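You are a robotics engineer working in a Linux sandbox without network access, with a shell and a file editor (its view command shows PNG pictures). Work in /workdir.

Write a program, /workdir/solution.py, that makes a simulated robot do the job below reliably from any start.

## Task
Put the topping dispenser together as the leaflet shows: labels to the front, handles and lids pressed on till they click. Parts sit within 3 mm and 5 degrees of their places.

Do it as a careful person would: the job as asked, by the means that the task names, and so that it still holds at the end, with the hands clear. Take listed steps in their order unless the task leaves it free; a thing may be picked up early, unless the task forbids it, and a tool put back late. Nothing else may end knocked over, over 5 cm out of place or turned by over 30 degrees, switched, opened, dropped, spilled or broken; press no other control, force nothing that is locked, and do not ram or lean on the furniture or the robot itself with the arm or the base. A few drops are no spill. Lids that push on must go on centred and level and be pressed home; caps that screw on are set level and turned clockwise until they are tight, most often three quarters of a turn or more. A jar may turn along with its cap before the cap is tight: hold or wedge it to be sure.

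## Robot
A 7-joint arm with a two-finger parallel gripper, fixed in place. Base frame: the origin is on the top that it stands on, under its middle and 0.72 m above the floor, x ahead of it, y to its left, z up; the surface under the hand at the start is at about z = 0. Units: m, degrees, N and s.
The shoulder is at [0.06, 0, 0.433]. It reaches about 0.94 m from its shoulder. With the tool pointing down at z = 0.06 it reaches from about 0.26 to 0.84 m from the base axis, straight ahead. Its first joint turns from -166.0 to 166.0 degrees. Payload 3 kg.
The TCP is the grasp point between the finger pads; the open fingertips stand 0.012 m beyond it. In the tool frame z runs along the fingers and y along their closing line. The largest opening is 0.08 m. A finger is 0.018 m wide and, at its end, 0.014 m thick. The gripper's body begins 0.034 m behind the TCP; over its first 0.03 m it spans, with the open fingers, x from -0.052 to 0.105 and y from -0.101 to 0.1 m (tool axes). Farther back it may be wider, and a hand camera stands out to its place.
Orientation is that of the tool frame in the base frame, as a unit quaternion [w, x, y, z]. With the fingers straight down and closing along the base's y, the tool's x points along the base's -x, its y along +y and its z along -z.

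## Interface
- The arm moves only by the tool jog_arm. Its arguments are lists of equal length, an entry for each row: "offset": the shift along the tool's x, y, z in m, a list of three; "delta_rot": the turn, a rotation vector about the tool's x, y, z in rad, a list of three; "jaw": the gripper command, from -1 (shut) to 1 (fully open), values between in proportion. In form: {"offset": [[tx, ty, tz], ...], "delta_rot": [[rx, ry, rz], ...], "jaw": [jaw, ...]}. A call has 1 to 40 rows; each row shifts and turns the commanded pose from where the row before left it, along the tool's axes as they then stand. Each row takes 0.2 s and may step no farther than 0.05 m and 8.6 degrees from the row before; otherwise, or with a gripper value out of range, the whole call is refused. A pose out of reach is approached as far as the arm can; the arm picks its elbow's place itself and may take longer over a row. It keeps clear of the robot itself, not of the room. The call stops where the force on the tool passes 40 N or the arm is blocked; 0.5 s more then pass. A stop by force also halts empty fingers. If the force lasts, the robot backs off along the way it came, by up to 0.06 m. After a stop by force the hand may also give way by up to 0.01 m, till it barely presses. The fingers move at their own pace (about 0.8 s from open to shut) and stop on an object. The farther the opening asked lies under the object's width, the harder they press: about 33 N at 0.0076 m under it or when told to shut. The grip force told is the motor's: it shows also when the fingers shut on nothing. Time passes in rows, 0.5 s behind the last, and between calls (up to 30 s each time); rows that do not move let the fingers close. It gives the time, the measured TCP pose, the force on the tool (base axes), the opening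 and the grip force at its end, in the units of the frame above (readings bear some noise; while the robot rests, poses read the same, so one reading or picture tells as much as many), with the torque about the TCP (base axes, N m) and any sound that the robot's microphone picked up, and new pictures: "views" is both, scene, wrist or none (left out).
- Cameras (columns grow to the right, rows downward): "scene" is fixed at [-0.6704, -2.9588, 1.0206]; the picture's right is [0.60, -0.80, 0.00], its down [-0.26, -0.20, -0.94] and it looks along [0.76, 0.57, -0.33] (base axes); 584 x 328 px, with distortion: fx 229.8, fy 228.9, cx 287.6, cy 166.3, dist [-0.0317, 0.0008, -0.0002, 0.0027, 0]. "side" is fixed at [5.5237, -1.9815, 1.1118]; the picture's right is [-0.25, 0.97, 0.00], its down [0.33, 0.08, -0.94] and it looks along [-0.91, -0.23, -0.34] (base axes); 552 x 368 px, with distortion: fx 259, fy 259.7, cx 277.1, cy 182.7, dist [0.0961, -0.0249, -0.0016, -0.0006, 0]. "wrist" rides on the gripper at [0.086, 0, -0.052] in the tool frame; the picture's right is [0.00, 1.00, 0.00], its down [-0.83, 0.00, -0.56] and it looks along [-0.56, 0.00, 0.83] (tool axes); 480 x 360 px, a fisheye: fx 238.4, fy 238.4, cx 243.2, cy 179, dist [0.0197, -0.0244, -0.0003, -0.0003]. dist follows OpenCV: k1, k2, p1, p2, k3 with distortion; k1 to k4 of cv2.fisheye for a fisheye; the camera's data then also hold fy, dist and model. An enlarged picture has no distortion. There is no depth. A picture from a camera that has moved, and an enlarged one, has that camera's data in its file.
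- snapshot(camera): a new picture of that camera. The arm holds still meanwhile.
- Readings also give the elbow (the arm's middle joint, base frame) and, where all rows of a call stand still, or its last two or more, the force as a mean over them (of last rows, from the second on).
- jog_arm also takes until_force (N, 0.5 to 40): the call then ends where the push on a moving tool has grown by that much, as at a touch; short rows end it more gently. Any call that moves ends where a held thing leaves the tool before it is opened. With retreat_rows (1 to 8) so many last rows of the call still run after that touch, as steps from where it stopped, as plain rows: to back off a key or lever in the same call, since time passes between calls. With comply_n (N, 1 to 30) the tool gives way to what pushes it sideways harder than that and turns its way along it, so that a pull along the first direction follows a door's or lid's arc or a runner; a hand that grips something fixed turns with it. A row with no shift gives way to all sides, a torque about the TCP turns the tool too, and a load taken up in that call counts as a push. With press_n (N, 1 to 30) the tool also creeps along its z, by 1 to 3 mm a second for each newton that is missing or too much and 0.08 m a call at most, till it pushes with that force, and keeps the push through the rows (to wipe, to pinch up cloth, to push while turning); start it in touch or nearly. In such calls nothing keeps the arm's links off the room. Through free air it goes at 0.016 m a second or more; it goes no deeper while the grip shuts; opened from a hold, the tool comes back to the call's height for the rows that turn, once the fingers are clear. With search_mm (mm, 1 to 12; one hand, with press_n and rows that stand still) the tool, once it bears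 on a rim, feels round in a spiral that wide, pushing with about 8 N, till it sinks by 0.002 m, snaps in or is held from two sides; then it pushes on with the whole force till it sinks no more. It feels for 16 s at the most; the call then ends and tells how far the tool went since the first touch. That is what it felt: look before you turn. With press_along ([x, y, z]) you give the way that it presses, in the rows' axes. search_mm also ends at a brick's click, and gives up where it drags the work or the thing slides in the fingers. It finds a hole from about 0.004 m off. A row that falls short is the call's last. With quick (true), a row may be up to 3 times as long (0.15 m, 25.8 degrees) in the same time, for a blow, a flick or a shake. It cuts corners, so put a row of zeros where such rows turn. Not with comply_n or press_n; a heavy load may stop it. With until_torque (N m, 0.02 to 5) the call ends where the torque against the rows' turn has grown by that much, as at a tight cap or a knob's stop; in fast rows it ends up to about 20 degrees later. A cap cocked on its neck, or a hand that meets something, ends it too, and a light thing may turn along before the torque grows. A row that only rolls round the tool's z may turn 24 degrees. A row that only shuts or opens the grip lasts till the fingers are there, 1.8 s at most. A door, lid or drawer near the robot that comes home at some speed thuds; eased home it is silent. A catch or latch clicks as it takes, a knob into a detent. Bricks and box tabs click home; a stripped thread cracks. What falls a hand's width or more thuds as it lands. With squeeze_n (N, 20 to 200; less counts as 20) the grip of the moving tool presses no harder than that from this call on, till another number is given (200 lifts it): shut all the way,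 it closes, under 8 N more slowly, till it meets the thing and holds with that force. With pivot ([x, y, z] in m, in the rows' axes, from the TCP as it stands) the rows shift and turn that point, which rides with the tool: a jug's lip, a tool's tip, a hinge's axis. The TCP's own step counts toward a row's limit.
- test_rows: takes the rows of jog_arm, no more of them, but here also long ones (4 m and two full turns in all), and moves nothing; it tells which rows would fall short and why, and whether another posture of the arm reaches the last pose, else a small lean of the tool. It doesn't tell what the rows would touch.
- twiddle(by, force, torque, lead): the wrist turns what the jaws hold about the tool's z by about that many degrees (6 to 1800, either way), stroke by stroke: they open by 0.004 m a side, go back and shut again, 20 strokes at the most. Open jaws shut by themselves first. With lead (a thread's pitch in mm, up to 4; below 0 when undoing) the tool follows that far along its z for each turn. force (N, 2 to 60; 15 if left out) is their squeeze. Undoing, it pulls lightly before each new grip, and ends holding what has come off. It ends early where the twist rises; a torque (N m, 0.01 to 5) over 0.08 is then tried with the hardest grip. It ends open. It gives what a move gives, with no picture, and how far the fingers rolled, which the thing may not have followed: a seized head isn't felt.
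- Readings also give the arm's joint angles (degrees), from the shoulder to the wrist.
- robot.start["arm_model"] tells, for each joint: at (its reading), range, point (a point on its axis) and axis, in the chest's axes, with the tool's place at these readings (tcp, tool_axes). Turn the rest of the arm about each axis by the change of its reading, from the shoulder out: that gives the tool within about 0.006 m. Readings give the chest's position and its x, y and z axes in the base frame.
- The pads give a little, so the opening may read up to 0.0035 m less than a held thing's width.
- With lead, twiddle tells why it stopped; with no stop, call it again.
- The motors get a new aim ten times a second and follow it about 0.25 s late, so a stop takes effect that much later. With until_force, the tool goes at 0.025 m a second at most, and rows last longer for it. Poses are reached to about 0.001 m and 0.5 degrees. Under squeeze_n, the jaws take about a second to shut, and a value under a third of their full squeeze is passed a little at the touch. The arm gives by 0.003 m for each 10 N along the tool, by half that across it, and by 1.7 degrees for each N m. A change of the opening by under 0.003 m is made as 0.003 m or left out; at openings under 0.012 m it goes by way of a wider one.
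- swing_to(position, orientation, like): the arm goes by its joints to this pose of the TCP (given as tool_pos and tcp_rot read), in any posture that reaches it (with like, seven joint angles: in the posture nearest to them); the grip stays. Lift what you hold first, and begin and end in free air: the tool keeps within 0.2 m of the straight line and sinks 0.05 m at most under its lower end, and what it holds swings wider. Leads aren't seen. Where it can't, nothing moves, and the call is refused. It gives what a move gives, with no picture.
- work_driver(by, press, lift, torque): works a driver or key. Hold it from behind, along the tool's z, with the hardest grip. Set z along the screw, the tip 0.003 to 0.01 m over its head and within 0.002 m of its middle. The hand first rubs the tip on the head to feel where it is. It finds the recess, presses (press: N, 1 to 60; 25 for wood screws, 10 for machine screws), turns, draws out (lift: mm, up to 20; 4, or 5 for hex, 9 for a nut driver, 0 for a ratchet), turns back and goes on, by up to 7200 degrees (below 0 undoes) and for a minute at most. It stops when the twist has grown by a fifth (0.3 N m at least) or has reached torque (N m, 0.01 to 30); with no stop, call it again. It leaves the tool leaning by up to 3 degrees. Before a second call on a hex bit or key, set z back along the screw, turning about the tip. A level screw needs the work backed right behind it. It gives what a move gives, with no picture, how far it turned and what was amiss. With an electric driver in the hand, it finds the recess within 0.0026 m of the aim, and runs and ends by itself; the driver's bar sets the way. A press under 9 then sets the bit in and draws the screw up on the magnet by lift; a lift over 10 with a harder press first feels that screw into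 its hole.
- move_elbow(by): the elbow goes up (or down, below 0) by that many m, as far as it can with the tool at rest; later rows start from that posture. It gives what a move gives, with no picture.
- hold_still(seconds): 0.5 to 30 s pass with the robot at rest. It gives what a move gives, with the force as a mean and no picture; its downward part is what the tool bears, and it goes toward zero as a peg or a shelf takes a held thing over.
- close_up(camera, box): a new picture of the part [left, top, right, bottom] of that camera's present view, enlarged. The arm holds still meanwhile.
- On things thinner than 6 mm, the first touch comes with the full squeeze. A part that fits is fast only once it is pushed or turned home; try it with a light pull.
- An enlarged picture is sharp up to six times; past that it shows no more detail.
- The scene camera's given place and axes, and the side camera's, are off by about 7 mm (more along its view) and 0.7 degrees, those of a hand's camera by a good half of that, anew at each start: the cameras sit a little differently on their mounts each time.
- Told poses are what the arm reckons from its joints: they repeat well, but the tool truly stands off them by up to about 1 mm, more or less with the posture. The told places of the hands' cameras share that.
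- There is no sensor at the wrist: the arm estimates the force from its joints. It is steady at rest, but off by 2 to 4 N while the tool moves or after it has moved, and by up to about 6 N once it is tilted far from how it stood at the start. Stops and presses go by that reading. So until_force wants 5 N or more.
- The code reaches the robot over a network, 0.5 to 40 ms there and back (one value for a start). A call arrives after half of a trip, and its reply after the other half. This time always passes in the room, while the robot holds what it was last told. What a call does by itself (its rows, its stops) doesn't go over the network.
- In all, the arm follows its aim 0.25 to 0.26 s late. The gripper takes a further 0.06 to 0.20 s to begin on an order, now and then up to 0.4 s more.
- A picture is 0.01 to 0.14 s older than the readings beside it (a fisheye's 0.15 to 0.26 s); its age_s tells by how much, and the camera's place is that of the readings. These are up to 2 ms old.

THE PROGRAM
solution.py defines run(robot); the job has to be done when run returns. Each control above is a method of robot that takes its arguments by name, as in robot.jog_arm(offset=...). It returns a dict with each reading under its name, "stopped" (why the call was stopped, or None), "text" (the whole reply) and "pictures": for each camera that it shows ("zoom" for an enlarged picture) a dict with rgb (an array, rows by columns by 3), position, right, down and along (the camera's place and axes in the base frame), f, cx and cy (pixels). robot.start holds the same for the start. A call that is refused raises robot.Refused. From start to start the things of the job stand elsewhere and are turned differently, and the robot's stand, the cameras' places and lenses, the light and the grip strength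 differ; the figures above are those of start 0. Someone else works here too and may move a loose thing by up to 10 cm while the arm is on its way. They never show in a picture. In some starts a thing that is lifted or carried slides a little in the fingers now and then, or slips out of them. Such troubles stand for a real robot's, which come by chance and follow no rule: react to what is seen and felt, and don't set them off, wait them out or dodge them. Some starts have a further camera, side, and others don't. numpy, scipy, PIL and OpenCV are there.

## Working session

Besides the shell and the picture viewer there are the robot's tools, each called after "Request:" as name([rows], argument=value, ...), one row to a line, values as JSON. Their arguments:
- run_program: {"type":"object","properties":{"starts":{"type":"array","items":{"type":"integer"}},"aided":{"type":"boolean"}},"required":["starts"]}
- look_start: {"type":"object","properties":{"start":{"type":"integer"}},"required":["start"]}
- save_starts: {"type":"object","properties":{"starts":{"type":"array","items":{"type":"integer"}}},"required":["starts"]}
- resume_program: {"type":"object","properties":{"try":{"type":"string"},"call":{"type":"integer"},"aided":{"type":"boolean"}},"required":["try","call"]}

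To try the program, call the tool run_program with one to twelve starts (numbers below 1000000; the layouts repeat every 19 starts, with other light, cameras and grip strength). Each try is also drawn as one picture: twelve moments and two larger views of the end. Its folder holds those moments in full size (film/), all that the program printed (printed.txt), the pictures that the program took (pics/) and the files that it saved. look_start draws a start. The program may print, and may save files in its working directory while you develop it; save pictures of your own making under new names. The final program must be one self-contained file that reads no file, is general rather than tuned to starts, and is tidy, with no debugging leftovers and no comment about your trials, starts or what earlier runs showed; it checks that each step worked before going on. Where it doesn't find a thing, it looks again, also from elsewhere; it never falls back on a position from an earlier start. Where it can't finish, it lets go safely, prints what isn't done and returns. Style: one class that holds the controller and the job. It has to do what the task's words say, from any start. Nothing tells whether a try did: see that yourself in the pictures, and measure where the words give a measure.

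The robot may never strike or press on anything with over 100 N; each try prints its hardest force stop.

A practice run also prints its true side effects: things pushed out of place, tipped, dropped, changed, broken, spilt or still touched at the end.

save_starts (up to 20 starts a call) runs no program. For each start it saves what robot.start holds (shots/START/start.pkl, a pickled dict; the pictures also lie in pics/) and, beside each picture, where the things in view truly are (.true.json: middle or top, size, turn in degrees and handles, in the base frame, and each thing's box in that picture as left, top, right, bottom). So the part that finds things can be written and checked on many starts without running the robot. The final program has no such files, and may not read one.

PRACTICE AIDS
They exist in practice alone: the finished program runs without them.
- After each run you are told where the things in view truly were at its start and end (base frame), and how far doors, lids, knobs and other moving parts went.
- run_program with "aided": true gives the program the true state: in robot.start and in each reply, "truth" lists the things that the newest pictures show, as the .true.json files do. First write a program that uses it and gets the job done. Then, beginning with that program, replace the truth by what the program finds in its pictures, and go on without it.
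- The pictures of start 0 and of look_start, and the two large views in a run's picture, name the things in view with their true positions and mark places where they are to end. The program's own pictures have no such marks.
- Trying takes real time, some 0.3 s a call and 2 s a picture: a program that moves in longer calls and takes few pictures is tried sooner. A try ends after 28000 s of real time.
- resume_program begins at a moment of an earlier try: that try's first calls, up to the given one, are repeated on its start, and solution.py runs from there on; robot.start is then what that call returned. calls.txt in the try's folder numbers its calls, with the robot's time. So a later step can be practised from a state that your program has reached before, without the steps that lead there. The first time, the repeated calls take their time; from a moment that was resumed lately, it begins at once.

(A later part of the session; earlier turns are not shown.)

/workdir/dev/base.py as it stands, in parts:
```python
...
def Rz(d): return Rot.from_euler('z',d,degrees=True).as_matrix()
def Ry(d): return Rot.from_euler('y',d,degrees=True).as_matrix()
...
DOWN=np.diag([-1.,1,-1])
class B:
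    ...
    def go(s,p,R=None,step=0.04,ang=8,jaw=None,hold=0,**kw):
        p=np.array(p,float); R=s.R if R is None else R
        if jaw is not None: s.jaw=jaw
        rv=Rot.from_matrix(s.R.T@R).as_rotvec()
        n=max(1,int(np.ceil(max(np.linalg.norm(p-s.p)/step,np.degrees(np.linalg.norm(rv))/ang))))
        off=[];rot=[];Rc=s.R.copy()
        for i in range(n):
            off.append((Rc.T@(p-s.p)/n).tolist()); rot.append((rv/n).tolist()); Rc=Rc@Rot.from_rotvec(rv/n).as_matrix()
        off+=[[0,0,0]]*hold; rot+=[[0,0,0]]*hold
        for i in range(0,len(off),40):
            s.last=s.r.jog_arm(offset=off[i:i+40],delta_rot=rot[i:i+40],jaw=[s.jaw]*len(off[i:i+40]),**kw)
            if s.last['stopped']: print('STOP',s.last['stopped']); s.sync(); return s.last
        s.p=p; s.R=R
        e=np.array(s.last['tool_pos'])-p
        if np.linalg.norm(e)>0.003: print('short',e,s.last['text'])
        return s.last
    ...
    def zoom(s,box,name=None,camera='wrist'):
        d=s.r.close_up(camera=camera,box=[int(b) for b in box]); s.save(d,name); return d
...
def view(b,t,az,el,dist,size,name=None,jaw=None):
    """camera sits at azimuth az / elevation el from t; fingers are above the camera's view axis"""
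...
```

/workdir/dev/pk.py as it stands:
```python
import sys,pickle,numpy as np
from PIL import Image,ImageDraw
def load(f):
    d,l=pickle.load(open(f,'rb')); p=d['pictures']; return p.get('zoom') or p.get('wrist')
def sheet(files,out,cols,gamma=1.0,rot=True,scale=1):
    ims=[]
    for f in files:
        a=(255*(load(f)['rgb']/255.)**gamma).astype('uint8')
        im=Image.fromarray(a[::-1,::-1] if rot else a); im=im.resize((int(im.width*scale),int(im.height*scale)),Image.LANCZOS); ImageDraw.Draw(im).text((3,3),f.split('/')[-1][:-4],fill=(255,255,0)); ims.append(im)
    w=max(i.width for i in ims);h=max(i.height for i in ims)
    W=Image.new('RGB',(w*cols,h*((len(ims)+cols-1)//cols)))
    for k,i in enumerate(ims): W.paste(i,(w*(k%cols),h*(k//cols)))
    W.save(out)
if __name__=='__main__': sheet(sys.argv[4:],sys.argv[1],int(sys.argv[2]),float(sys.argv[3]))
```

View /tmp/a.png

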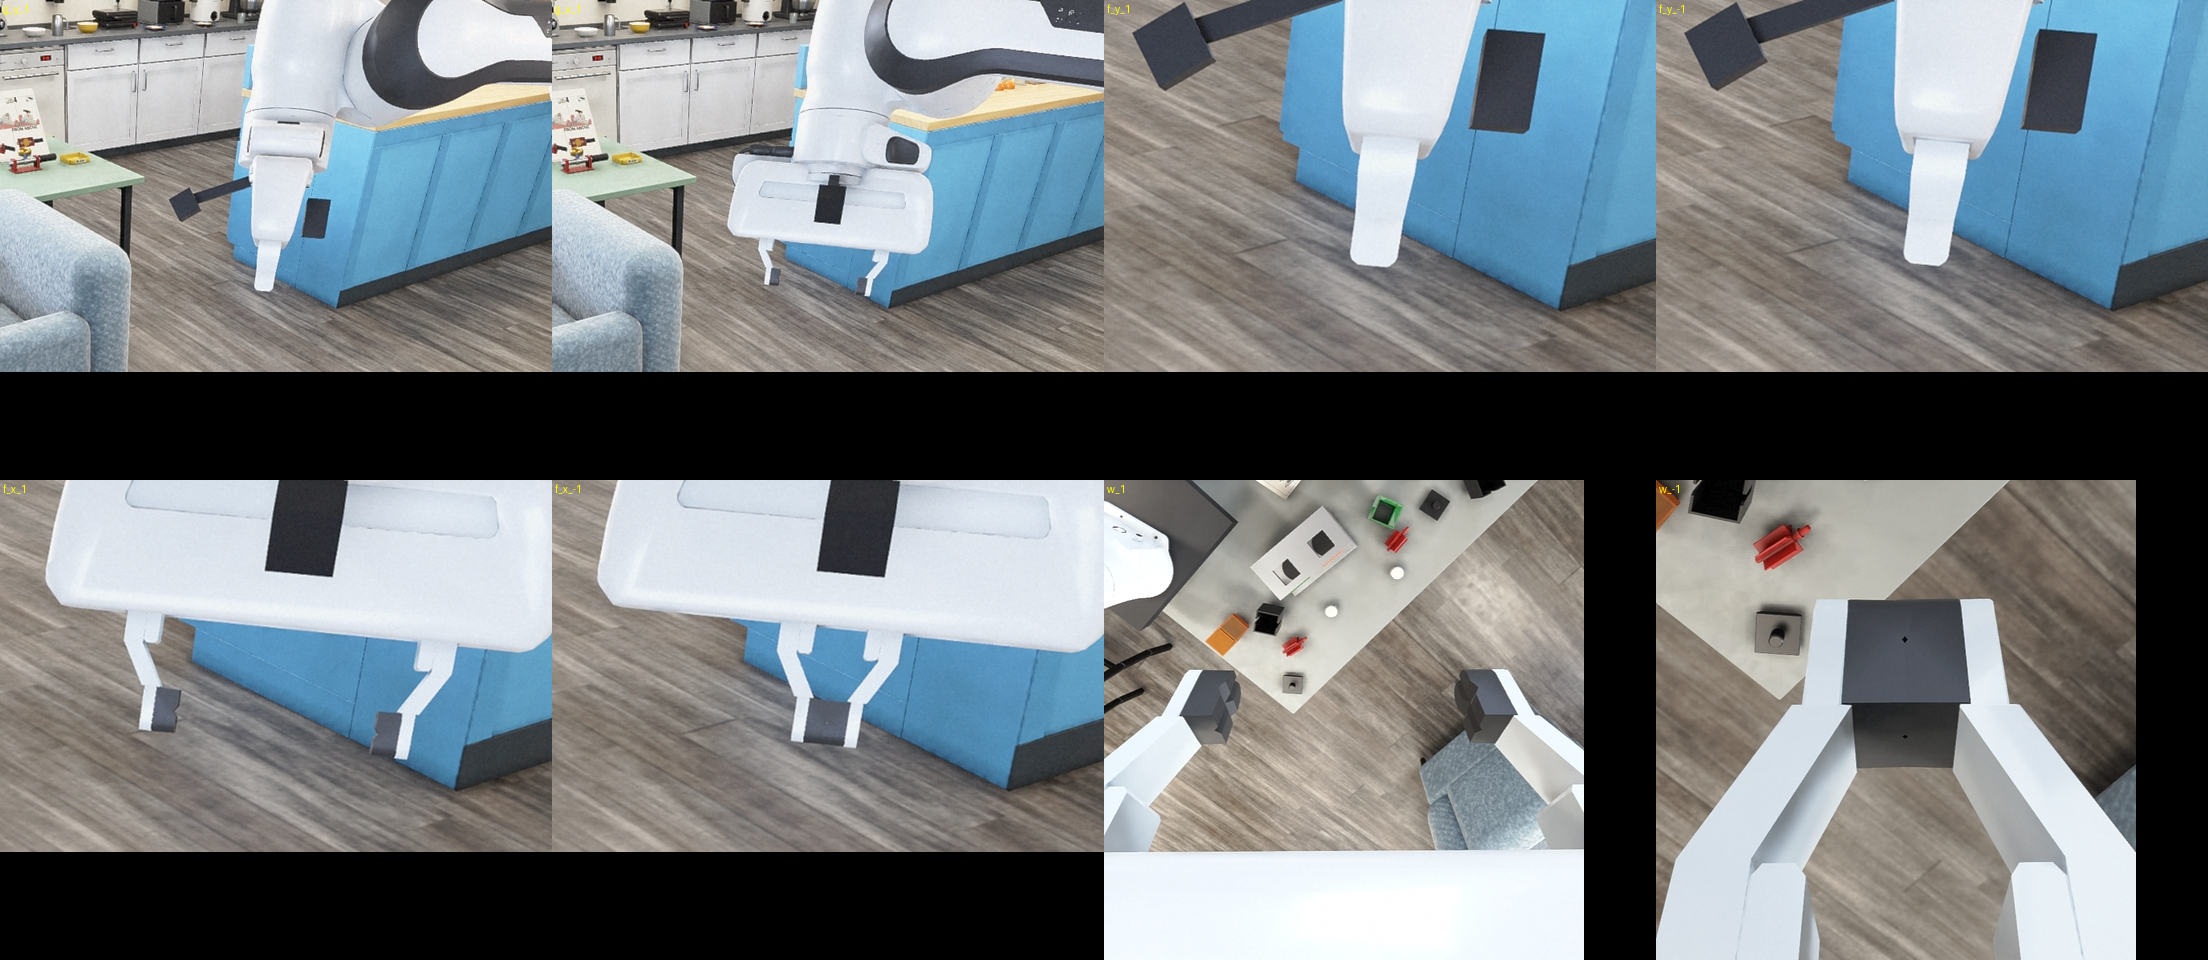

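```bash
cd /workdir
cat > dev/e2.py <<'E'
def tool(psi,tilt=0): return Rz(psi)@DOWN@Ry(tilt)
def wrap(a): return (a+180)%360-180
def near(psi,ref,period=180): return psi+period*round((ref-psi)/period)
class A(B):
    def truth(s,name,near_=None):
        d=s.r.jog_arm(offset=[[0,0,0]],delta_rot=[[0,0,0]],jaw=[s.jaw],views='both'); s.last=d
        return d['truth']
    def say(s,tag):
        l=s.last; print(tag,l['tool_pos'],l['tcp_rot'],'F',l['wrist_force'],'T',l['wrist_torque'],'w',l['grip_width'],l['gripper_force'],l['stopped'],[x for x in l['text'].split('\n') if not x.startswith(('clock','tool_','tcp_','wrist_','grip','joint','elbow','chest'))])
    def fine(s,p,R):
        s.go(p,R,hold=3)
        e=np.array(p)-s.last['tool_pos']; s.go(s.p+e,hold=3); s.p=np.array(p,float)
    def travel(s,p,psi,tilt=0,z=0.3):
        s.go([s.p[0],s.p[1],max(z,s.p[2])])
        n=int(abs(psi-s.psi)//90+1); p0=s.p.copy(); p1=np.array([p[0],p[1],z]); a=s.psi
        for i in range(1,n+1): s.go(p0+(p1-p0)*i/n,tool(a+(psi-a)*i/n,tilt))
        s.psi=psi
    def pic(s,name,c=(243,250),h=90):
        s.zoom([c[0]-h,c[1]-h,c[0]+h,c[1]+h],name)
    def report(s,names):
        for t in s.truth(None):
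            if any(n in t['name'] for n in names):
                q=Rz(-s.sy)@(np.array(t['centre'])-s.sp)
                if abs(q[0])<0.12 and abs(q[1])<0.1: print('   ',t['name'],np.round(q*1e3,1),'yaw',wrap(t['yaw']-s.sy),'tilt',t['tilt'],{k:v for k,v in t.items() if k not in('name','centre','yaw','tilt','size','box')})
def setup(robot):
    b=A(robot); b.psi=0
    b.sp=np.array([0.312,0.263,0]); b.sy=83
    b.S=lambda x,y,z: b.sp+Rz(b.sy)@[x,y,z]
    return b
def run(robot):
    b=setup(robot); S=b.S
    for k,(c,sx) in enumerate([([0.35,0.079,120],-0.05),([0.486,0.665,-109],0.05)]):
        psi=near(c[2]+90,45)
        b.travel(c,psi); b.go([c[0],c[1],0.11],jaw=1); b.fine([c[0],c[1],0.068],b.R)
        b.go(b.p,jaw=-1,hold=6); b.say('grip'); b.go(b.p+[0,0,0.05]); b.pic(f'chute{k}_held')
        t=S(sx,0.0025,0.077+0.068); b.travel(t,173); b.fine(t+[0,0,0.035],b.R); b.pic(f'chute{k}_above',(243,220),110)
        b.go(t+[0,0,-0.003],step=0.004,until_force=8); b.say('down'); b.report(['chute','stand'])
        b.go(b.p,jaw=0.8,hold=4); b.go(b.p+[0,0,0.06]); b.report(['chute','stand'])
    for k,(c,sx) in enumerate([([0.452,0.05,167],-0.05),([0.448,0.442,-176],0.05)]):
        g=np.array([c[0],c[1],0.018])+Rz(c[2])@[0,-0.0365,0]
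        psi=c[2]%360-90+180; psi=near(psi,45,360)
        flip=False
        if psi<-80 or psi>200: psi=near(psi+180,45,360); flip=True
        b.travel(g,psi); b.go(g+[0,0,0.04],jaw=-0.3); b.fine(g,b.R)
        b.go(b.p,jaw=-1,hold=6); b.say('grip'); b.go(b.p+[0,0,0.05]); b.pic(f'wheel{k}_held')
        t=S(sx,0.0025-0.0435,0.13); b.travel(t,near(psi-c[2]+b.sy,60,360)); b.fine(t+[0,0,0.06],b.R); b.pic(f'wheel{k}_above',(243,220),110)
        b.go(t+[0,0,-0.002],step=0.004,until_force=6); b.say('down'); b.report(['chute','stand','wheel'])
        b.go(b.p,jaw=-0.4,hold=4); b.go(b.p+[0,0,0.08]); b.report(['chute','stand','wheel']);b.pic(f'wheel{k}_in',(243,170),110)
E
cat dev/base.py dev/e2.py > solution.py
```

```text
(no output)
```

Request:
run_program(starts=[17], aided=true)

```text
start 17: the program ran to its end; ended at 123 s after 82 calls; force stops 4, the hardest at 55 N; side effects: none; picture: runs/007_start17/film.png
truly, at the start (base frame, m): dispenser stand middle [0.312, 0.263, 0.053], turned 83.0 degrees; chute middle [0.35, 0.079, 0.042], turned 120.0 degrees; paddle wheel middle [0.452, 0.05, 0.018], turned 167.0 degrees; green hopper middle [0.373, 0.462, 0.048], turned -159.0 degrees; chute middle [0.486, 0.665, 0.042], turned -109.0 degrees; paddle wheel middle [0.448, 0.442, 0.018], turned -176.0 degrees; orange hopper middle [0.301, -0.024, 0.048], turned 88.0 degrees; dispenser handle middle [0.457, 0.189, 0.01], turned 83.0 degrees; hopper lid middle [0.529, -0.05, 0.013], turned -141.0 degrees; dispenser handle middle [0.509, 0.382, 0.01], turned 133.0 degrees; hopper lid middle [0.456, 0.564, 0.013], turned 102.0 degrees
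truly, at the end (base frame, m): dispenser stand middle [0.312, 0.263, 0.053], turned 83.0 degrees; chute middle [0.303, 0.214, 0.119], turned -97.0 degrees; paddle wheel middle [0.311, 0.212, 0.13], turned 83.0 degrees; green hopper middle [0.373, 0.462, 0.048], turned -158.0 degrees; chute middle [0.315, 0.313, 0.119], turned 83.0 degrees; paddle wheel middle [0.448, 0.442, 0.018], turned -176.0 degrees; orange hopper middle [0.301, -0.024, 0.048], turned 88.0 degrees; dispenser handle middle [0.457, 0.189, 0.01], turned 83.0 degrees; hopper lid middle [0.529, -0.05, 0.013], turned -141.0 degrees; dispenser handle middle [0.509, 0.382, 0.01], turned 133.0 degrees; hopper lid middle [0.456, 0.564, 0.013], turned 102.0 degrees; leaflet middle [0.074, 0.525, 0.133], turned 93.0 degrees
truly, parts that move: breakfast box left inner wall turns from 90 (shut) to 0 (open) degrees: 0 at the start, 0 to 0 on the way, 0 at the end; breakfast box left wall top turns from 90 (shut) to 0 (open) degrees: 0 at the start, 0 to 0 on the way, 0 at the end; breakfast box left outer wall turns from 90 (shut) to 0 (open) degrees: -0 at the start, -0 to -0 on the way, -0 at the end; breakfast box left front ear turns from 90 (shut) to 0 (open) degrees: -0 at the start, -0 to -0 on the way, -0 at the end
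0, -0.0, 0.433]
chest axes: [[1.0, 0.0, 0.0], [0.0, 1.0, 0.0], [0.0, 0.0, 1.0]]
stops so far: 4, the hardest at 55 N
short [0.00551214 0.00476934 0.0356    ] clock: 111.6
tool_pos: [0.3643, 0.3124, 0.3356]
tcp_rot: [0.007, 0.063, 0.998, 0.006]
wrist_force: [2.9, -1.1, 0.4]
wrist_torque: [0.07, 0.31, 0.13]
grip_width: 0.0
gripper_force: 33.4
joint angles: [64.6, -12.1, -19.0, 147.3, -6.1, 43.3, 57.6]
elbow: [0.089, -0.003, 0.7583]
joints allow a turn about the tool's z of: [60.0, -300.0]
chest position: [0.0, -0.0, 0.433]
chest axes: [[1.0, 0.0, 0.0], [0.0, 1.0, 0.0], [0.0, 0.0, 1.0]]
stops so far: 4, the hardest at 55 N
short [0.00761214 0.00546934 0.0355    ] clock: 113.3
tool_pos: [0.3664, 0.3131, 0.2255]
tcp_rot: [0.007, 0.061, 0.998, 0.005]
wrist_force: [2.4, -0.8, -1.0]
mean force: [1.97, -0.59, -1.03]
wrist_torque: [-0.06, 0.11, 0.16]
grip_width: 0.0
gripper_force: 33.3
joint angles: [64.5, 4.6, -18.2, 150.0, 2.8, 24.7, 50.7]
elbow: [0.128, 0.0819, 0.742]
joints allow a turn about the tool's z of: [70.0, -260.0]
chest position: [0.0, -0.0, 0.433]
chest axes: [[1.0, 0.0, 0.0], [0.0, 1.0, 0.0], [0.0, 0.0, 1.0]]
stops so far: 4, the hardest at 55 N
short [0.00832428 0.00543867 0.0349    ] clock: 114.7
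tool_pos: [0.3595, 0.3076, 0.1894]
tcp_rot: [0.007, 0.061, 0.998, 0.005]
wrist_force: [1.8, -0.9, -2.7]
mean force: [1.56, -0.53, -2.6]
wrist_torque: [0.06, 0.18, 0.11]
grip_width: 0.0
gripper_force: 33.1
joint angles: [63.4, 10.1, -15.9, 151.2, 7.9, 18.4, 47.2]
elbow: [0.14, 0.109, 0.73]
joints allow a turn about the tool's z of: [110.0, -310.0]
chest position: [0.0, -0.0, 0.433]
chest axes: [[1.0, 0.0, 0.0], [0.0, 1.0, 0.0], [0.0, 0.0, 1.0]]
stops so far: 4, the hardest at 55 N
down [0.3596, 0.3085, 0.1271] [0.007, 0.061, 0.998, 0.005] F [0.7, 0.1, -0.5] T [-0.13, -0.18, 0.1] w 0.0 33.4 None ['stops so far: 4, the hardest at 55 N']
    dispenser stand [ 0.  0. 53.] yaw 0.0 tilt 0 {'foot_top_z': [0.0, 0.105]}
    chute [-49.7   3.  119. ] yaw -180.0 tilt 0 {'foot_top_z': [0.077, 0.161]}
    paddle wheel [-50.7  -5.2 130. ] yaw 0.0 tilt 90 {'foot_top_z': [0.112, 0.148]}
    chute [ 50.    3.1 119. ] yaw 0.0 tilt 0 {'foot_top_z': [0.077, 0.161]}
    dispenser stand [ 0.  0. 53.] yaw 0.0 tilt 0 {'foot_top_z': [0.0, 0.105]}
    chute [-49.7   3.  119. ] yaw -180.0 tilt 0 {'foot_top_z': [0.077, 0.161]}
    paddle wheel [-50.7  -5.2 130. ] yaw 0.0 tilt 90 {'foot_top_z': [0.112, 0.148]}
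    chute [ 50.    3.1 119. ] yaw 0.0 tilt 0 {'foot_top_z': [0.077, 0.161]}
```

```bash
cd /workdir; grep -v -E "^(chest|elbow|tcp_rot|wrist_t|grip|mean|joints allow)" runs/007_start17/printed.txt | cut -c1-260 | head -60; python3 dev/pk.py /tmp/a.png 4 0.8 runs/007_start17/{chute0_held,chute0_above,chute1_above,wheel0_held,wheel0_above,wheel0_in,wheel1_held,wheel1_in}.pkl
```

```text
short [0.0006 0.0017 0.0025] clock: 6.6
tool_pos: [0.3503, 0.0797, 0.0691]
wrist_force: [-2.4, 3.0, 9.1]
joint angles: [5.0, 30.1, 14.8, 163.6, 26.2, -14.5, -37.5]
STOP stopped in row 7: the force on the tool passed its limit at 40 N (the readings are from after the stop); the commanded pose is now the measured one
STOP stopped in row 10: the force on the tool changed by as much as was asked; the commanded pose now lies on the row's line, as far along as the tool got
down [0.303, 0.214, 0.1465] [0.0, 0.998, -0.064, -0.001] F [0.6, -0.2, -1.8] T [0.1, -0.01, 0.08] w 0.056 42.2 stopped in row 10: the force on the tool changed by as much as was asked; the commanded pose now lies on the row's line, as far along as the tool got
    dispenser stand [ 0.  0. 53.] yaw 0.0 tilt 0 {'foot_top_z': [0.0, 0.105]}
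    chute [-49.7   3.  120. ] yaw -180.0 tilt 0 {'foot_top_z': [0.077, 0.162]}
    dispenser stand [ 0.  0. 53.] yaw 0.0 tilt 0 {'foot_top_z': [0.0, 0.105]}
    chute [-49.7   3.  119. ] yaw -180.0 tilt 0 {'foot_top_z': [0.077, 0.161]}
short [-0.0044  0.0017  0.0023] clock: 35.0
tool_pos: [0.4816, 0.6667, 0.3023]
wrist_force: [0.8, -0.8, -0.7]
joint angles: [77.3, 64.0, -44.2, 48.1, 39.4, 79.2, 64.3]
stops so far: 1, the hardest at 40 N
short [-0.0033  0.0016  0.0026] clock: 36.6
tool_pos: [0.4827, 0.6666, 0.1126]
wrist_force: [1.4, -0.3, -0.5]
joint angles: [72.9, 80.3, -36.6, 42.9, 40.1, 65.4, 65.3]
stops so far: 1, the hardest at 40 N
short [-0.0029  0.0018  0.0016] clock: 38.1
tool_pos: [0.4831, 0.6668, 0.0696]
wrist_force: [1.7, -0.6, -0.3]
joint angles: [68.1, 89.2, -34.9, 30.0, 38.6, 66.4, 68.3]
stops so far: 1, the hardest at 40 N
short [-0.0025  0.0017  0.0016] clock: 39.4
tool_pos: [0.4864, 0.6649, 0.068]
wrist_force: [0.8, 0.4, -1.2]
joint angles: [67.5, 89.8, -34.8, 29.0, 38.4, 66.5, 68.3]
stops so far: 1, the hardest at 40 N
short [ 0.0023879  -0.00233198 -0.0016    ] clock: 53.0
tool_pos: [0.318, 0.3106, 0.1784]
wrist_force: [1.1, -0.8, -1.1]
joint angles: [94.9, 12.5, -39.0, 154.1, 26.5, 17.6, -142.3]
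stops so far: 1, the hardest at 40 N
short [ 0.0020758  -0.00176396 -0.0018    ] clock: 54.3
tool_pos: [0.3153, 0.3135, 0.1798]
wrist_force: [1.3, -0.8, -2.1]
joint angles: [95.6, 12.2, -39.3, 154.1, 25.8, 17.8, -141.3]
stops so far: 1, the hardest at 40 N
STOP stopped in row 10: the force on the tool changed by as much as was asked; the commanded pose now lies on the row's line, as far along as the tool got
down [0.315, 0.3133, 0.1452] [-0.002, 0.998, -0.057, 0.001] F [0.1, 0.3, -2.0] T [-0.02, 0.04, 0.17] w 0.056 43.1 stopped in row 10: the force on the tool changed by as much as was asked; the commanded pose now lies on the row's line, as far along as the tool 
    dispenser stand [ 0.  0. 53.] yaw 0.0 tilt 0 {'foot_top_z': [0.0, 0.105]}
    chute [-49.7   3.  119. ] yaw -180.0 tilt 0 {'foot_top_z': [0.077, 0.161]}
    chute [ 50.    3.1 119. ] yaw 0.0 tilt 0 {'foot_top_z': [0.077, 0.161]}
    dispenser stand [ 0.  0. 53.] yaw 0.0 tilt 0 {'foot_top_z': [0.0, 0.105]}
    chute [-49.7   3.  119. ] yaw -180.0 tilt 0 {'foot_top_z': [0.077, 0.161]}
    chute [ 50.    3.1 119. ] yaw 0.0 tilt 0 {'foot_top_z': [0.077, 0.161]}
STOP stopped in row 16: the force on the tool changed by as much as was asked; the commanded pose now lies on the row's line, as far along as the tool got
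down [0.347, 0.2081, 0.1294] [0.001, 0.06, 0.998, 0.001] F [1.3, 0.9, -0.5] T [-0.11, -0.01, 0.02] w 0.0067 43.2 stopped in row 16: the force on the tool changed by as much as was asked; the commanded pose now lies on the row's line, as far along as the tool g
    dispenser stand [ 0.  0. 53.] yaw 0.0 tilt 0 {'foot_top_z': [0.0, 0.105]}
    chute [-49.7   3.  119. ] yaw -180.0 tilt 0 {'foot_top_z': [0.077, 0.161]}
    paddle wheel [-50.7  -5.2 130. ] yaw 0.0 tilt 91 {'foot_top_z': [0.112, 0.149]}
    chute [ 50.    3.1 119. ] yaw 0.0 tilt 0 {'foot_top_z': [0.077, 0.161]}
    dispenser stand [ 0.  0. 53.] yaw 0.0 tilt 0 {'foot_top_z': [0.0, 0.105]}
    chute [-49.7   3.  119. ] yaw -180.0 tilt 0 {'foot_top_z': [0.077, 0.161]}
    paddle wheel [-50.7  -5.2 130. ] yaw 0.0 tilt 90 {'foot_top_z': [0.112, 0.148]}
    chute [ 50.    3.1 119. ] yaw 0.0 tilt 0 {'foot_top_z': [0.077, 0.161]}
STOP stopped in row 7: the force on the tool passed its limit at 40 N (the readings are from after the stop); the commanded pose is now the measured one
```

View /tmp/a.png

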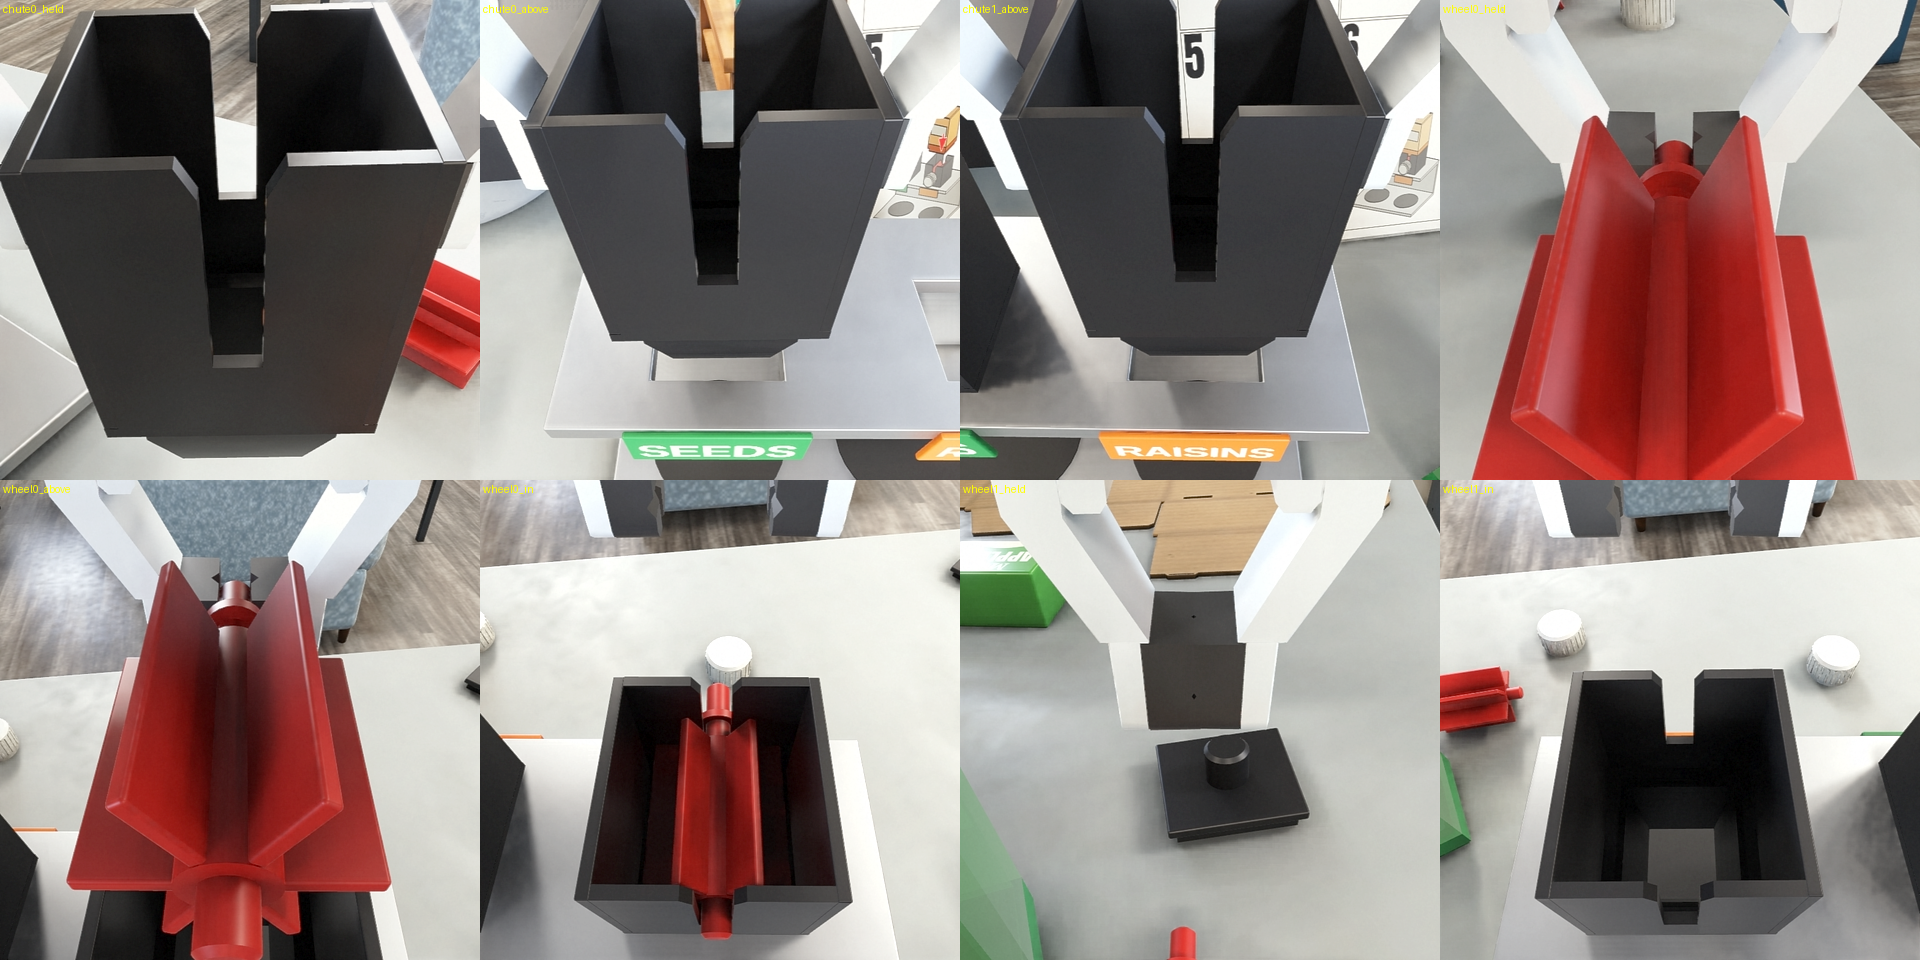

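```bash
cd /workdir; sed -n 56,72p runs/007_start17/calls.txt | tr '\n' ';'; python3 - <<'E'
s=open('dev/e2.py').read()
s=s[:s.index('def run(robot)')]
open('dev/aid.py','w').write(s)
E
cat > dev/e3.py <<'E'
def run(robot):
    b=setup(robot); S=b.S; b.psi=-7
    al=40
    h=np.array([0.509,0.382,0.013])
    b.travel(h,90,al,z=0.25); print(b.R)
    b.go(h-b.R[:,2]*0.05,jaw=0.3); b.fine(h,b.R); b.say('at')
    b.go(b.p,jaw=-1,hold=6); b.say('grip'); b.go(b.p+[0,0,0.05]); b.pic('h_held')
    t=S(-0.05,0.0025-0.0333-0.013,0.13); a=Rz(b.sy)@[0,1,0]
    b.travel(t-a*0.04,173,-(90-al),z=0.25); print(b.R)
    b.fine(t-a*0.025,b.R); b.pic('h_before',(243,250),100); b.report(['chute','stand','wheel','handle'])
    b.go(t-a*0.014,step=0.003,until_force=6); b.say('near')
    for i in range(12):
        b.go(b.p+a*0.002,step=0.002,hold=3); b.say('push%d'%i)
        if i%2: b.report(['chute','stand','wheel','handle'])
        if 'click' in b.last['text'] or np.linalg.norm(b.last['wrist_force'])>25: break
    b.pic('h_after',(243,250),100)
    b.go(b.p,jaw=0.3,hold=4); b.go(b.p-b.R[:,2]*0.04); b.pic('h_free',(243,220),100);b.report(['chute','stand','wheel','handle'])
E
cat dev/base.py dev/aid.py dev/e3.py > solution.py
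```

```text
56 87.0 s jog_arm;57 87.7 s jog_arm;58 89.4 s jog_arm;59 90.3 s jog_arm;60 91.0 s jog_arm;61 91.1 s close_up;62 92.9 s jog_arm;63 95.7 s jog_arm;64 97.8 s jog_arm;65 100.0 s jog_arm;66 100.9 s jog_arm;67 101.9 s jog_arm;68 104.2 s jog_arm;69 105.3 s jog_arm;70 105.3 s close_up;71 107.8 s jog_arm;72 109.7 s jog_arm;
```

Request:
resume_program(try="007_start17", call=61, aided=true)

```text
start 17: the program ran to its end; ended at 138 s after 39 calls; force stops 2, the hardest at 40 N; side effects: none; picture: runs/008_start17/film.png
truly, at the start (base frame, m): dispenser stand middle [0.312, 0.263, 0.053], turned 83.0 degrees; chute middle [0.35, 0.079, 0.042], turned 120.0 degrees; paddle wheel middle [0.452, 0.05, 0.018], turned 167.0 degrees; green hopper middle [0.373, 0.462, 0.048], turned -159.0 degrees; chute middle [0.486, 0.665, 0.042], turned -109.0 degrees; paddle wheel middle [0.448, 0.442, 0.018], turned -176.0 degrees; orange hopper middle [0.301, -0.024, 0.048], turned 88.0 degrees; dispenser handle middle [0.457, 0.189, 0.01], turned 83.0 degrees; hopper lid middle [0.529, -0.05, 0.013], turned -141.0 degrees; dispenser handle middle [0.509, 0.382, 0.01], turned 133.0 degrees; hopper lid middle [0.456, 0.564, 0.013], turned 102.0 degrees
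truly, at the end (base frame, m): dispenser stand middle [0.311, 0.263, 0.053], turned 83.0 degrees; chute middle [0.302, 0.214, 0.119], turned -97.0 degrees; paddle wheel middle [0.31, 0.213, 0.13], turned 82.0 degrees; green hopper middle [0.37, 0.46, 0.048], turned -162.0 degrees; chute middle [0.315, 0.313, 0.119], turned 82.0 degrees; paddle wheel middle [0.447, 0.434, 0.018], turned -179.0 degrees; orange hopper middle [0.301, -0.024, 0.048], turned 88.0 degrees; dispenser handle middle [0.457, 0.189, 0.01], turned 83.0 degrees; hopper lid middle [0.529, -0.05, 0.013], turned -141.0 degrees; dispenser handle middle [0.417, 0.215, 0.016], turned -76.0 degrees; hopper lid middle [0.456, 0.564, 0.013], turned 102.0 degrees; leaflet middle [0.074, 0.525, 0.133], turned 93.0 degrees
truly, parts that move: breakfast box left inner wall turns from 90 (shut) to 0 (open) degrees: 0 at the start, 0 to 0 on the way, 0 at the end; breakfast box left wall top turns from 90 (shut) to 0 (open) degrees: 0 at the start, 0 to 0 on the way, 0 at the end; breakfast box left outer wall turns from 90 (shut) to 0 (open) degrees: -0 at the start, -0 to -0 on the way, -0 at the end; breakfast box left front ear turns from 90 (shut) to 0 (open) degrees: -0 at the start, -0 to -0 on the way, -0 at the end
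[0.2591, 0.105, 0.67]
joints allow a turn about the tool's z of: [310.0, -40.0]
chest position: [0.0, -0.0, 0.433]
chest axes: [[1.0, 0.0, 0.0001], [0.0, 1.0, 0.0001], [-0.0001, -0.0001, 1.0]]
stops so far: 2, the hardest at 40 N
push10 [0.3476, 0.2085, 0.1341] [-0.028, 0.905, -0.056, -0.421] F [12.1, -2.0, 7.6] T [0.05, 0.2, -0.04] w 0.0307 43.0 None ['mean force: [12.22, -1.97, 7.86]', 'stops so far: 2, the hardest at 40 N']
short [ 0.00534541 -0.00075351  0.0035    ] clock: 133.8
tool_pos: [0.3448, 0.2085, 0.1335]
tcp_rot: [-0.028, 0.905, -0.056, -0.421]
wrist_force: [12.6, -3.4, 4.8]
mean force: [12.67, -3.41, 4.96]
wrist_torque: [0.14, 0.43, -0.18]
grip_width: 0.0307
gripper_force: 43.0
joint angles: [29.7, 28.8, -4.4, 132.6, 28.7, 67.0, -171.1]
elbow: [0.2578, 0.105, 0.6702]
joints allow a turn about the tool's z of: [310.0, -40.0]
chest position: [0.0, -0.0, 0.433]
chest axes: [[1.0, 0.0, 0.0001], [0.0, 1.0, 0.0001], [-0.0001, -0.0001, 1.0]]
stops so far: 2, the hardest at 40 N
push11 [0.3448, 0.2085, 0.1335] [-0.028, 0.905, -0.056, -0.421] F [12.6, -3.4, 4.8] T [0.14, 0.43, -0.18] w 0.0307 43.0 None ['mean force: [12.67, -3.41, 4.96]', 'stops so far: 2, the hardest at 40 N']
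    dispenser stand [ 0.3  6.1 58. ] yaw 0.0 tilt 5 {'foot_top_z': [0.0, 0.116]}
    chute [-50.3  16.  124. ] yaw -180.0 tilt 5 {'foot_top_z': [0.079, 0.168]}
    paddle wheel [-49.8  12.  135. ] yaw 0.0 tilt 85 {'foot_top_z': [0.113, 0.157]}
    chute [ 50.6  14.3 124. ] yaw 0.0 tilt 5 {'foot_top_z': [0.079, 0.168]}
    dispenser handle [-50.4 -32.4 133. ] yaw -158.0 tilt 115 {'foot_top_z': [0.109, 0.158]}
short [ 0.00494541 -0.00075351  0.0038    ] clock: 136.9
tool_pos: [0.3444, 0.2085, 0.1338]
tcp_rot: [-0.028, 0.905, -0.057, -0.42]
wrist_force: [2.2, -1.6, -2.5]
mean force: [3.69, -1.86, -1.64]
wrist_torque: [0.2, 0.25, -0.27]
grip_width: 0.0516
gripper_force: 0.0
joint angles: [29.6, 28.6, -4.4, 132.8, 28.6, 66.9, -171.1]
elbow: [0.2579, 0.1049, 0.671]
joints allow a turn about the tool's z of: [310.0, -40.0]
chest position: [0.0, -0.0, 0.433]
chest axes: [[1.0, 0.0, 0.0], [0.0, 1.0, 0.0], [0.0, 0.0, 1.0]]
heard: thud
stops so far: 2, the hardest at 40 N
    dispenser stand [-0.1  1.  53. ] yaw 0.0 tilt 0 {'foot_top_z': [0.0, 0.105]}
    chute [-49.9   4.  119. ] yaw -180.0 tilt 0 {'foot_top_z': [0.077, 0.161]}
    paddle wheel [-49.9  -4.1 130. ] yaw -1.0 tilt 90 {'foot_top_z': [0.108, 0.151]}
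    chute [ 50.    3.1 119. ] yaw -1.0 tilt 0 {'foot_top_z': [0.077, 0.161]}
```

```bash
cd /workdir; sed -i "s/print('short',e,s.last\['text'\])/print('short',np.round(e*1e3,1),s.last['joint angles'])/" dev/base.py; grep -E "^(at|grip |near|push|STOP|   |heard)" runs/008_start17/printed.txt | cut -c1-170 | head -70; python3 dev/pk.py /tmp/a.png 4 0.8 runs/008_start17/h_{held,before,after,free}.pkl
```

```text
STOP stopped in row 3: the force on the tool passed its limit at 40 N (the readings are from after the stop); the commanded pose is now the measured one
at [0.5096, 0.3843, 0.0176] [-0.247, -0.665, 0.665, -0.232] F [0.4, 1.5, 8.5] T [0.23, 0.35, -0.09] w 0.0519 0.1 None ['mean force: [0.43, 2.15, 8.56]', 'stops so far: 2,
grip [0.5097, 0.3833, 0.0176] [0.244, 0.667, -0.665, 0.233] F [-1.6, 0.0, 7.4] T [0.22, 0.41, -0.01] w 0.031 42.9 None ['mean force: [-1.35, 0.28, 7.52]', 'stops so far: 
    dispenser stand [ 0.  0. 53.] yaw 0.0 tilt 0 {'foot_top_z': [0.0, 0.105]}
    chute [-49.7   3.  119. ] yaw -180.0 tilt 0 {'foot_top_z': [0.077, 0.161]}
    paddle wheel [-50.7  -5.2 130. ] yaw 0.0 tilt 90 {'foot_top_z': [0.112, 0.148]}
    chute [ 50.    3.1 119. ] yaw 0.0 tilt 0 {'foot_top_z': [0.077, 0.161]}
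    dispenser handle [-50.  -60.5 128. ] yaw 178.0 tilt 89 {'foot_top_z': [0.105, 0.151]}
near [0.3634, 0.2062, 0.13] [-0.026, 0.905, -0.056, -0.42] F [2.7, -1.9, -2.6] T [0.17, 0.27, -0.17] w 0.031 43.3 None ['stops so far: 2, the hardest at 40 N']
push0 [0.3622, 0.2061, 0.1304] [-0.027, 0.905, -0.056, -0.421] F [3.7, -1.7, -1.7] T [0.08, 0.22, -0.15] w 0.031 42.8 None ['mean force: [3.4, -1.62, -1.83]', 'stops so f
push1 [0.3614, 0.2067, 0.1313] [-0.027, 0.905, -0.056, -0.42] F [5.5, -2.2, -2.3] T [0.0, 0.37, -0.17] w 0.031 42.8 None ['mean force: [6.0, -2.3, -1.95]', 'stops so far:
    dispenser stand [ 0.  0. 53.] yaw 0.0 tilt 0 {'foot_top_z': [0.0, 0.105]}
    chute [-49.9   4.  119. ] yaw -180.0 tilt 1 {'foot_top_z': [0.077, 0.162]}
    paddle wheel [-50.2  -1.1 130. ] yaw 0.0 tilt 89 {'foot_top_z': [0.111, 0.15]}
    chute [ 50.    3.1 119. ] yaw 0.0 tilt 0 {'foot_top_z': [0.077, 0.161]}
    dispenser handle [-50.5 -48.5 129. ] yaw 178.0 tilt 89 {'foot_top_z': [0.107, 0.152]}
push2 [0.3613, 0.2065, 0.1318] [-0.027, 0.906, -0.056, -0.419] F [7.9, -2.5, -0.2] T [-0.01, 0.14, -0.15] w 0.031 43.6 None ['mean force: [8.06, -2.52, -0.23]', 'stops so
push3 [0.3599, 0.2068, 0.1325] [-0.028, 0.906, -0.057, -0.419] F [9.8, -2.9, 1.4] T [0.05, 0.14, -0.07] w 0.031 43.1 None ['mean force: [9.81, -2.89, 1.32]', 'stops so fa
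    dispenser stand [ 0.  0. 53.] yaw 0.0 tilt 1 {'foot_top_z': [0.0, 0.106]}
    chute [-50.    4.9 120. ] yaw -180.0 tilt 2 {'foot_top_z': [0.077, 0.163]}
    paddle wheel [-50.5   0.9 131. ] yaw 0.0 tilt 88 {'foot_top_z': [0.111, 0.151]}
    chute [ 49.9   4.1 120. ] yaw 0.0 tilt 1 {'foot_top_z': [0.077, 0.162]}
    dispenser handle [-49.7 -46.4 131. ] yaw 178.0 tilt 89 {'foot_top_z': [0.108, 0.154]}
push4 [0.3579, 0.2071, 0.133] [-0.028, 0.906, -0.057, -0.419] F [10.9, -3.4, 3.2] T [0.14, 0.1, -0.08] w 0.031 42.7 None ['mean force: [10.77, -3.27, 3.12]', 'stops so fa
push5 [0.3569, 0.207, 0.1335] [-0.028, 0.905, -0.056, -0.42] F [12.8, -3.6, 7.1] T [0.19, 0.09, -0.1] w 0.031 42.7 None ['mean force: [12.94, -3.89, 6.82]', 'stops so far
    dispenser stand [-0.2  2.  55. ] yaw 0.0 tilt 2 {'foot_top_z': [0.0, 0.109]}
    chute [-50.3   7.9 121. ] yaw -180.0 tilt 2 {'foot_top_z': [0.078, 0.164]}
    paddle wheel [-49.9   4.  132. ] yaw 0.0 tilt 88 {'foot_top_z': [0.112, 0.152]}
    chute [ 50.5   7.2 121. ] yaw 0.0 tilt 2 {'foot_top_z': [0.078, 0.164]}
    dispenser handle [-50.1 -43.4 132. ] yaw 178.0 tilt 89 {'foot_top_z': [0.109, 0.154]}
push6 [0.3558, 0.2072, 0.1341] [-0.029, 0.905, -0.057, -0.42] F [14.0, -2.8, 6.0] T [0.1, 0.29, -0.02] w 0.031 43.1 None ['mean force: [14.02, -2.65, 6.1]', 'stops so far
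push7 [0.3536, 0.2077, 0.1339] [-0.029, 0.905, -0.057, -0.42] F [12.5, -3.2, 5.8] T [0.16, 0.3, -0.09] w 0.031 43.0 None ['mean force: [12.89, -3.08, 6.26]', 'stops so fa
    dispenser stand [ 0.6  3.1 56. ] yaw 0.0 tilt 3 {'foot_top_z': [0.0, 0.111]}
    chute [-49.6  10.  122. ] yaw -180.0 tilt 3 {'foot_top_z': [0.078, 0.165]}
    paddle wheel [-50.1   5.9 133. ] yaw 0.0 tilt 87 {'foot_top_z': [0.112, 0.153]}
    chute [ 50.3   9.2 122. ] yaw 0.0 tilt 3 {'foot_top_z': [0.078, 0.165]}
    dispenser handle [-50.4 -40.4 132. ] yaw -175.0 tilt 96 {'foot_top_z': [0.109, 0.156]}
push8 [0.3516, 0.208, 0.1341] [-0.029, 0.905, -0.057, -0.42] F [12.8, -3.9, 5.7] T [0.16, 0.44, -0.08] w 0.0307 42.9 None ['mean force: [12.75, -3.94, 5.7]', 'stops so fa
push9 [0.3497, 0.2082, 0.1341] [-0.029, 0.905, -0.057, -0.42] F [11.8, -4.2, 8.4] T [0.28, 0.17, -0.19] w 0.0307 43.2 None ['mean force: [11.95, -4.22, 8.42]', 'stops so 
    dispenser stand [ 0.5  4.1 57. ] yaw 0.0 tilt 4 {'foot_top_z': [0.0, 0.114]}
    chute [-50.  13. 123.] yaw -180.0 tilt 4 {'foot_top_z': [0.079, 0.167]}
    paddle wheel [-50.5   8.9 134. ] yaw 0.0 tilt 86 {'foot_top_z': [0.113, 0.155]}
    chute [ 49.9  12.2 123. ] yaw 0.0 tilt 4 {'foot_top_z': [0.079, 0.167]}
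    dispenser handle [-49.8 -37.3 133. ] yaw -168.0 tilt 102 {'foot_top_z': [0.109, 0.157]}
push10 [0.3476, 0.2085, 0.1341] [-0.028, 0.905, -0.056, -0.421] F [12.1, -2.0, 7.6] T [0.05, 0.2, -0.04] w 0.0307 43.0 None ['mean force: [12.22, -1.97, 7.86]', 'stops so
push11 [0.3448, 0.2085, 0.1335] [-0.028, 0.905, -0.056, -0.421] F [12.6, -3.4, 4.8] T [0.14, 0.43, -0.18] w 0.0307 43.0 None ['mean force: [12.67, -3.41, 4.96]', 'stops s
    dispenser stand [ 0.3  6.1 58. ] yaw 0.0 tilt 5 {'foot_top_z': [0.0, 0.116]}
    chute [-50.3  16.  124. ] yaw -180.0 tilt 5 {'foot_top_z': [0.079, 0.168]}
    paddle wheel [-49.8  12.  135. ] yaw 0.0 tilt 85 {'foot_top_z': [0.113, 0.157]}
    chute [ 50.6  14.3 124. ] yaw 0.0 tilt 5 {'foot_top_z': [0.079, 0.168]}
    dispenser handle [-50.4 -32.4 133. ] yaw -158.0 tilt 115 {'foot_top_z': [0.109, 0.158]}
heard: thud
    dispenser stand [-0.1  1.  53. ] yaw 0.0 tilt 0 {'foot_top_z': [0.0, 0.105]}
    chute [-49.9   4.  119. ] yaw -180.0 tilt 0 {'foot_top_z': [0.077, 0.161]}
    paddle wheel [-49.9  -4.1 130. ] yaw -1.0 tilt 90 {'foot_top_z': [0.108, 0.151]}
    chute [ 50.    3.1 119. ] yaw -1.0 tilt 0 {'foot_top_z': [0.077, 0.161]}
```

View /tmp/a.png

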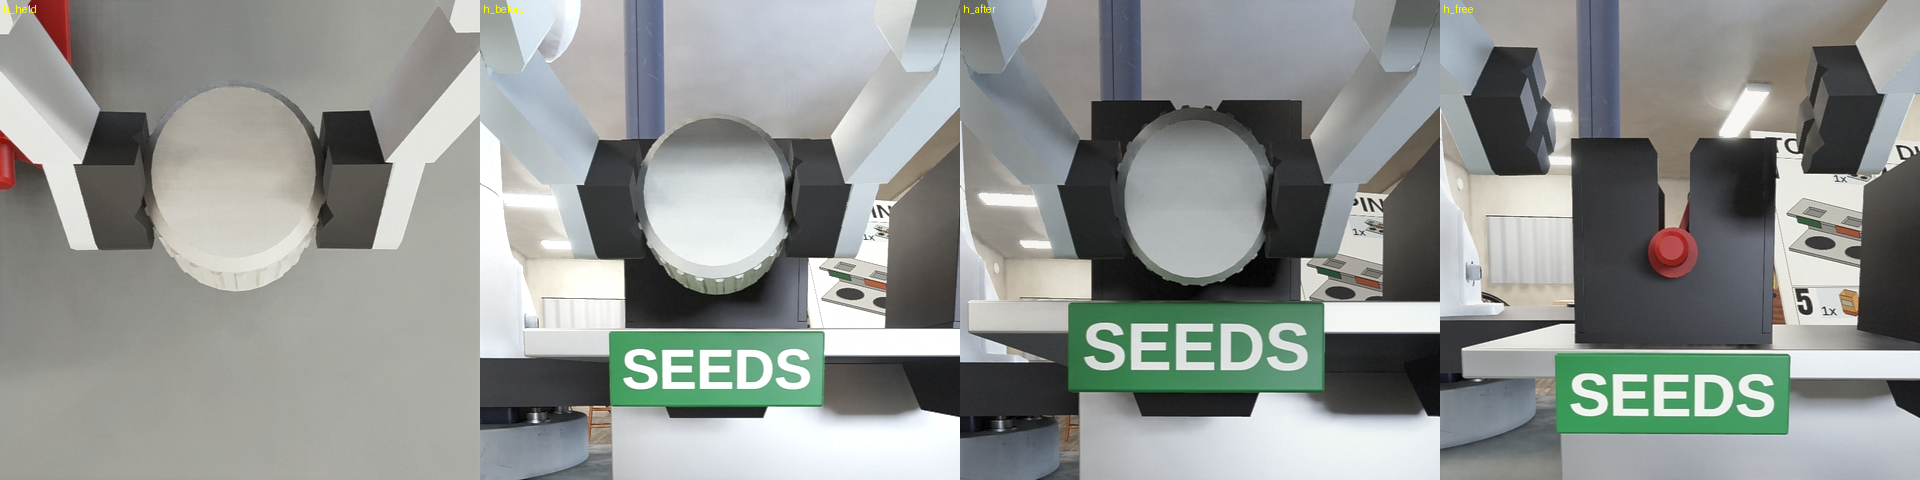

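```bash
cd /workdir; tail -3 runs/008_start17/calls.txt; cat > dev/e4.py <<'E'
def run(robot):
    b=setup(robot)
    b.go(b.p+[0.03,0,0.15])
    for az,el in [(14,30),(-76,30),(60,35),(-30,30)]:
        view(b,[0.417,0.215,0.016],az,el,0.19,0.04,f'bore{az}')
E
cat dev/base.py dev/aid.py dev/e4.py > solution.py
```

```text
98 137.6 s jog_arm
99 137.6 s close_up
100 138.4 s jog_arm
```

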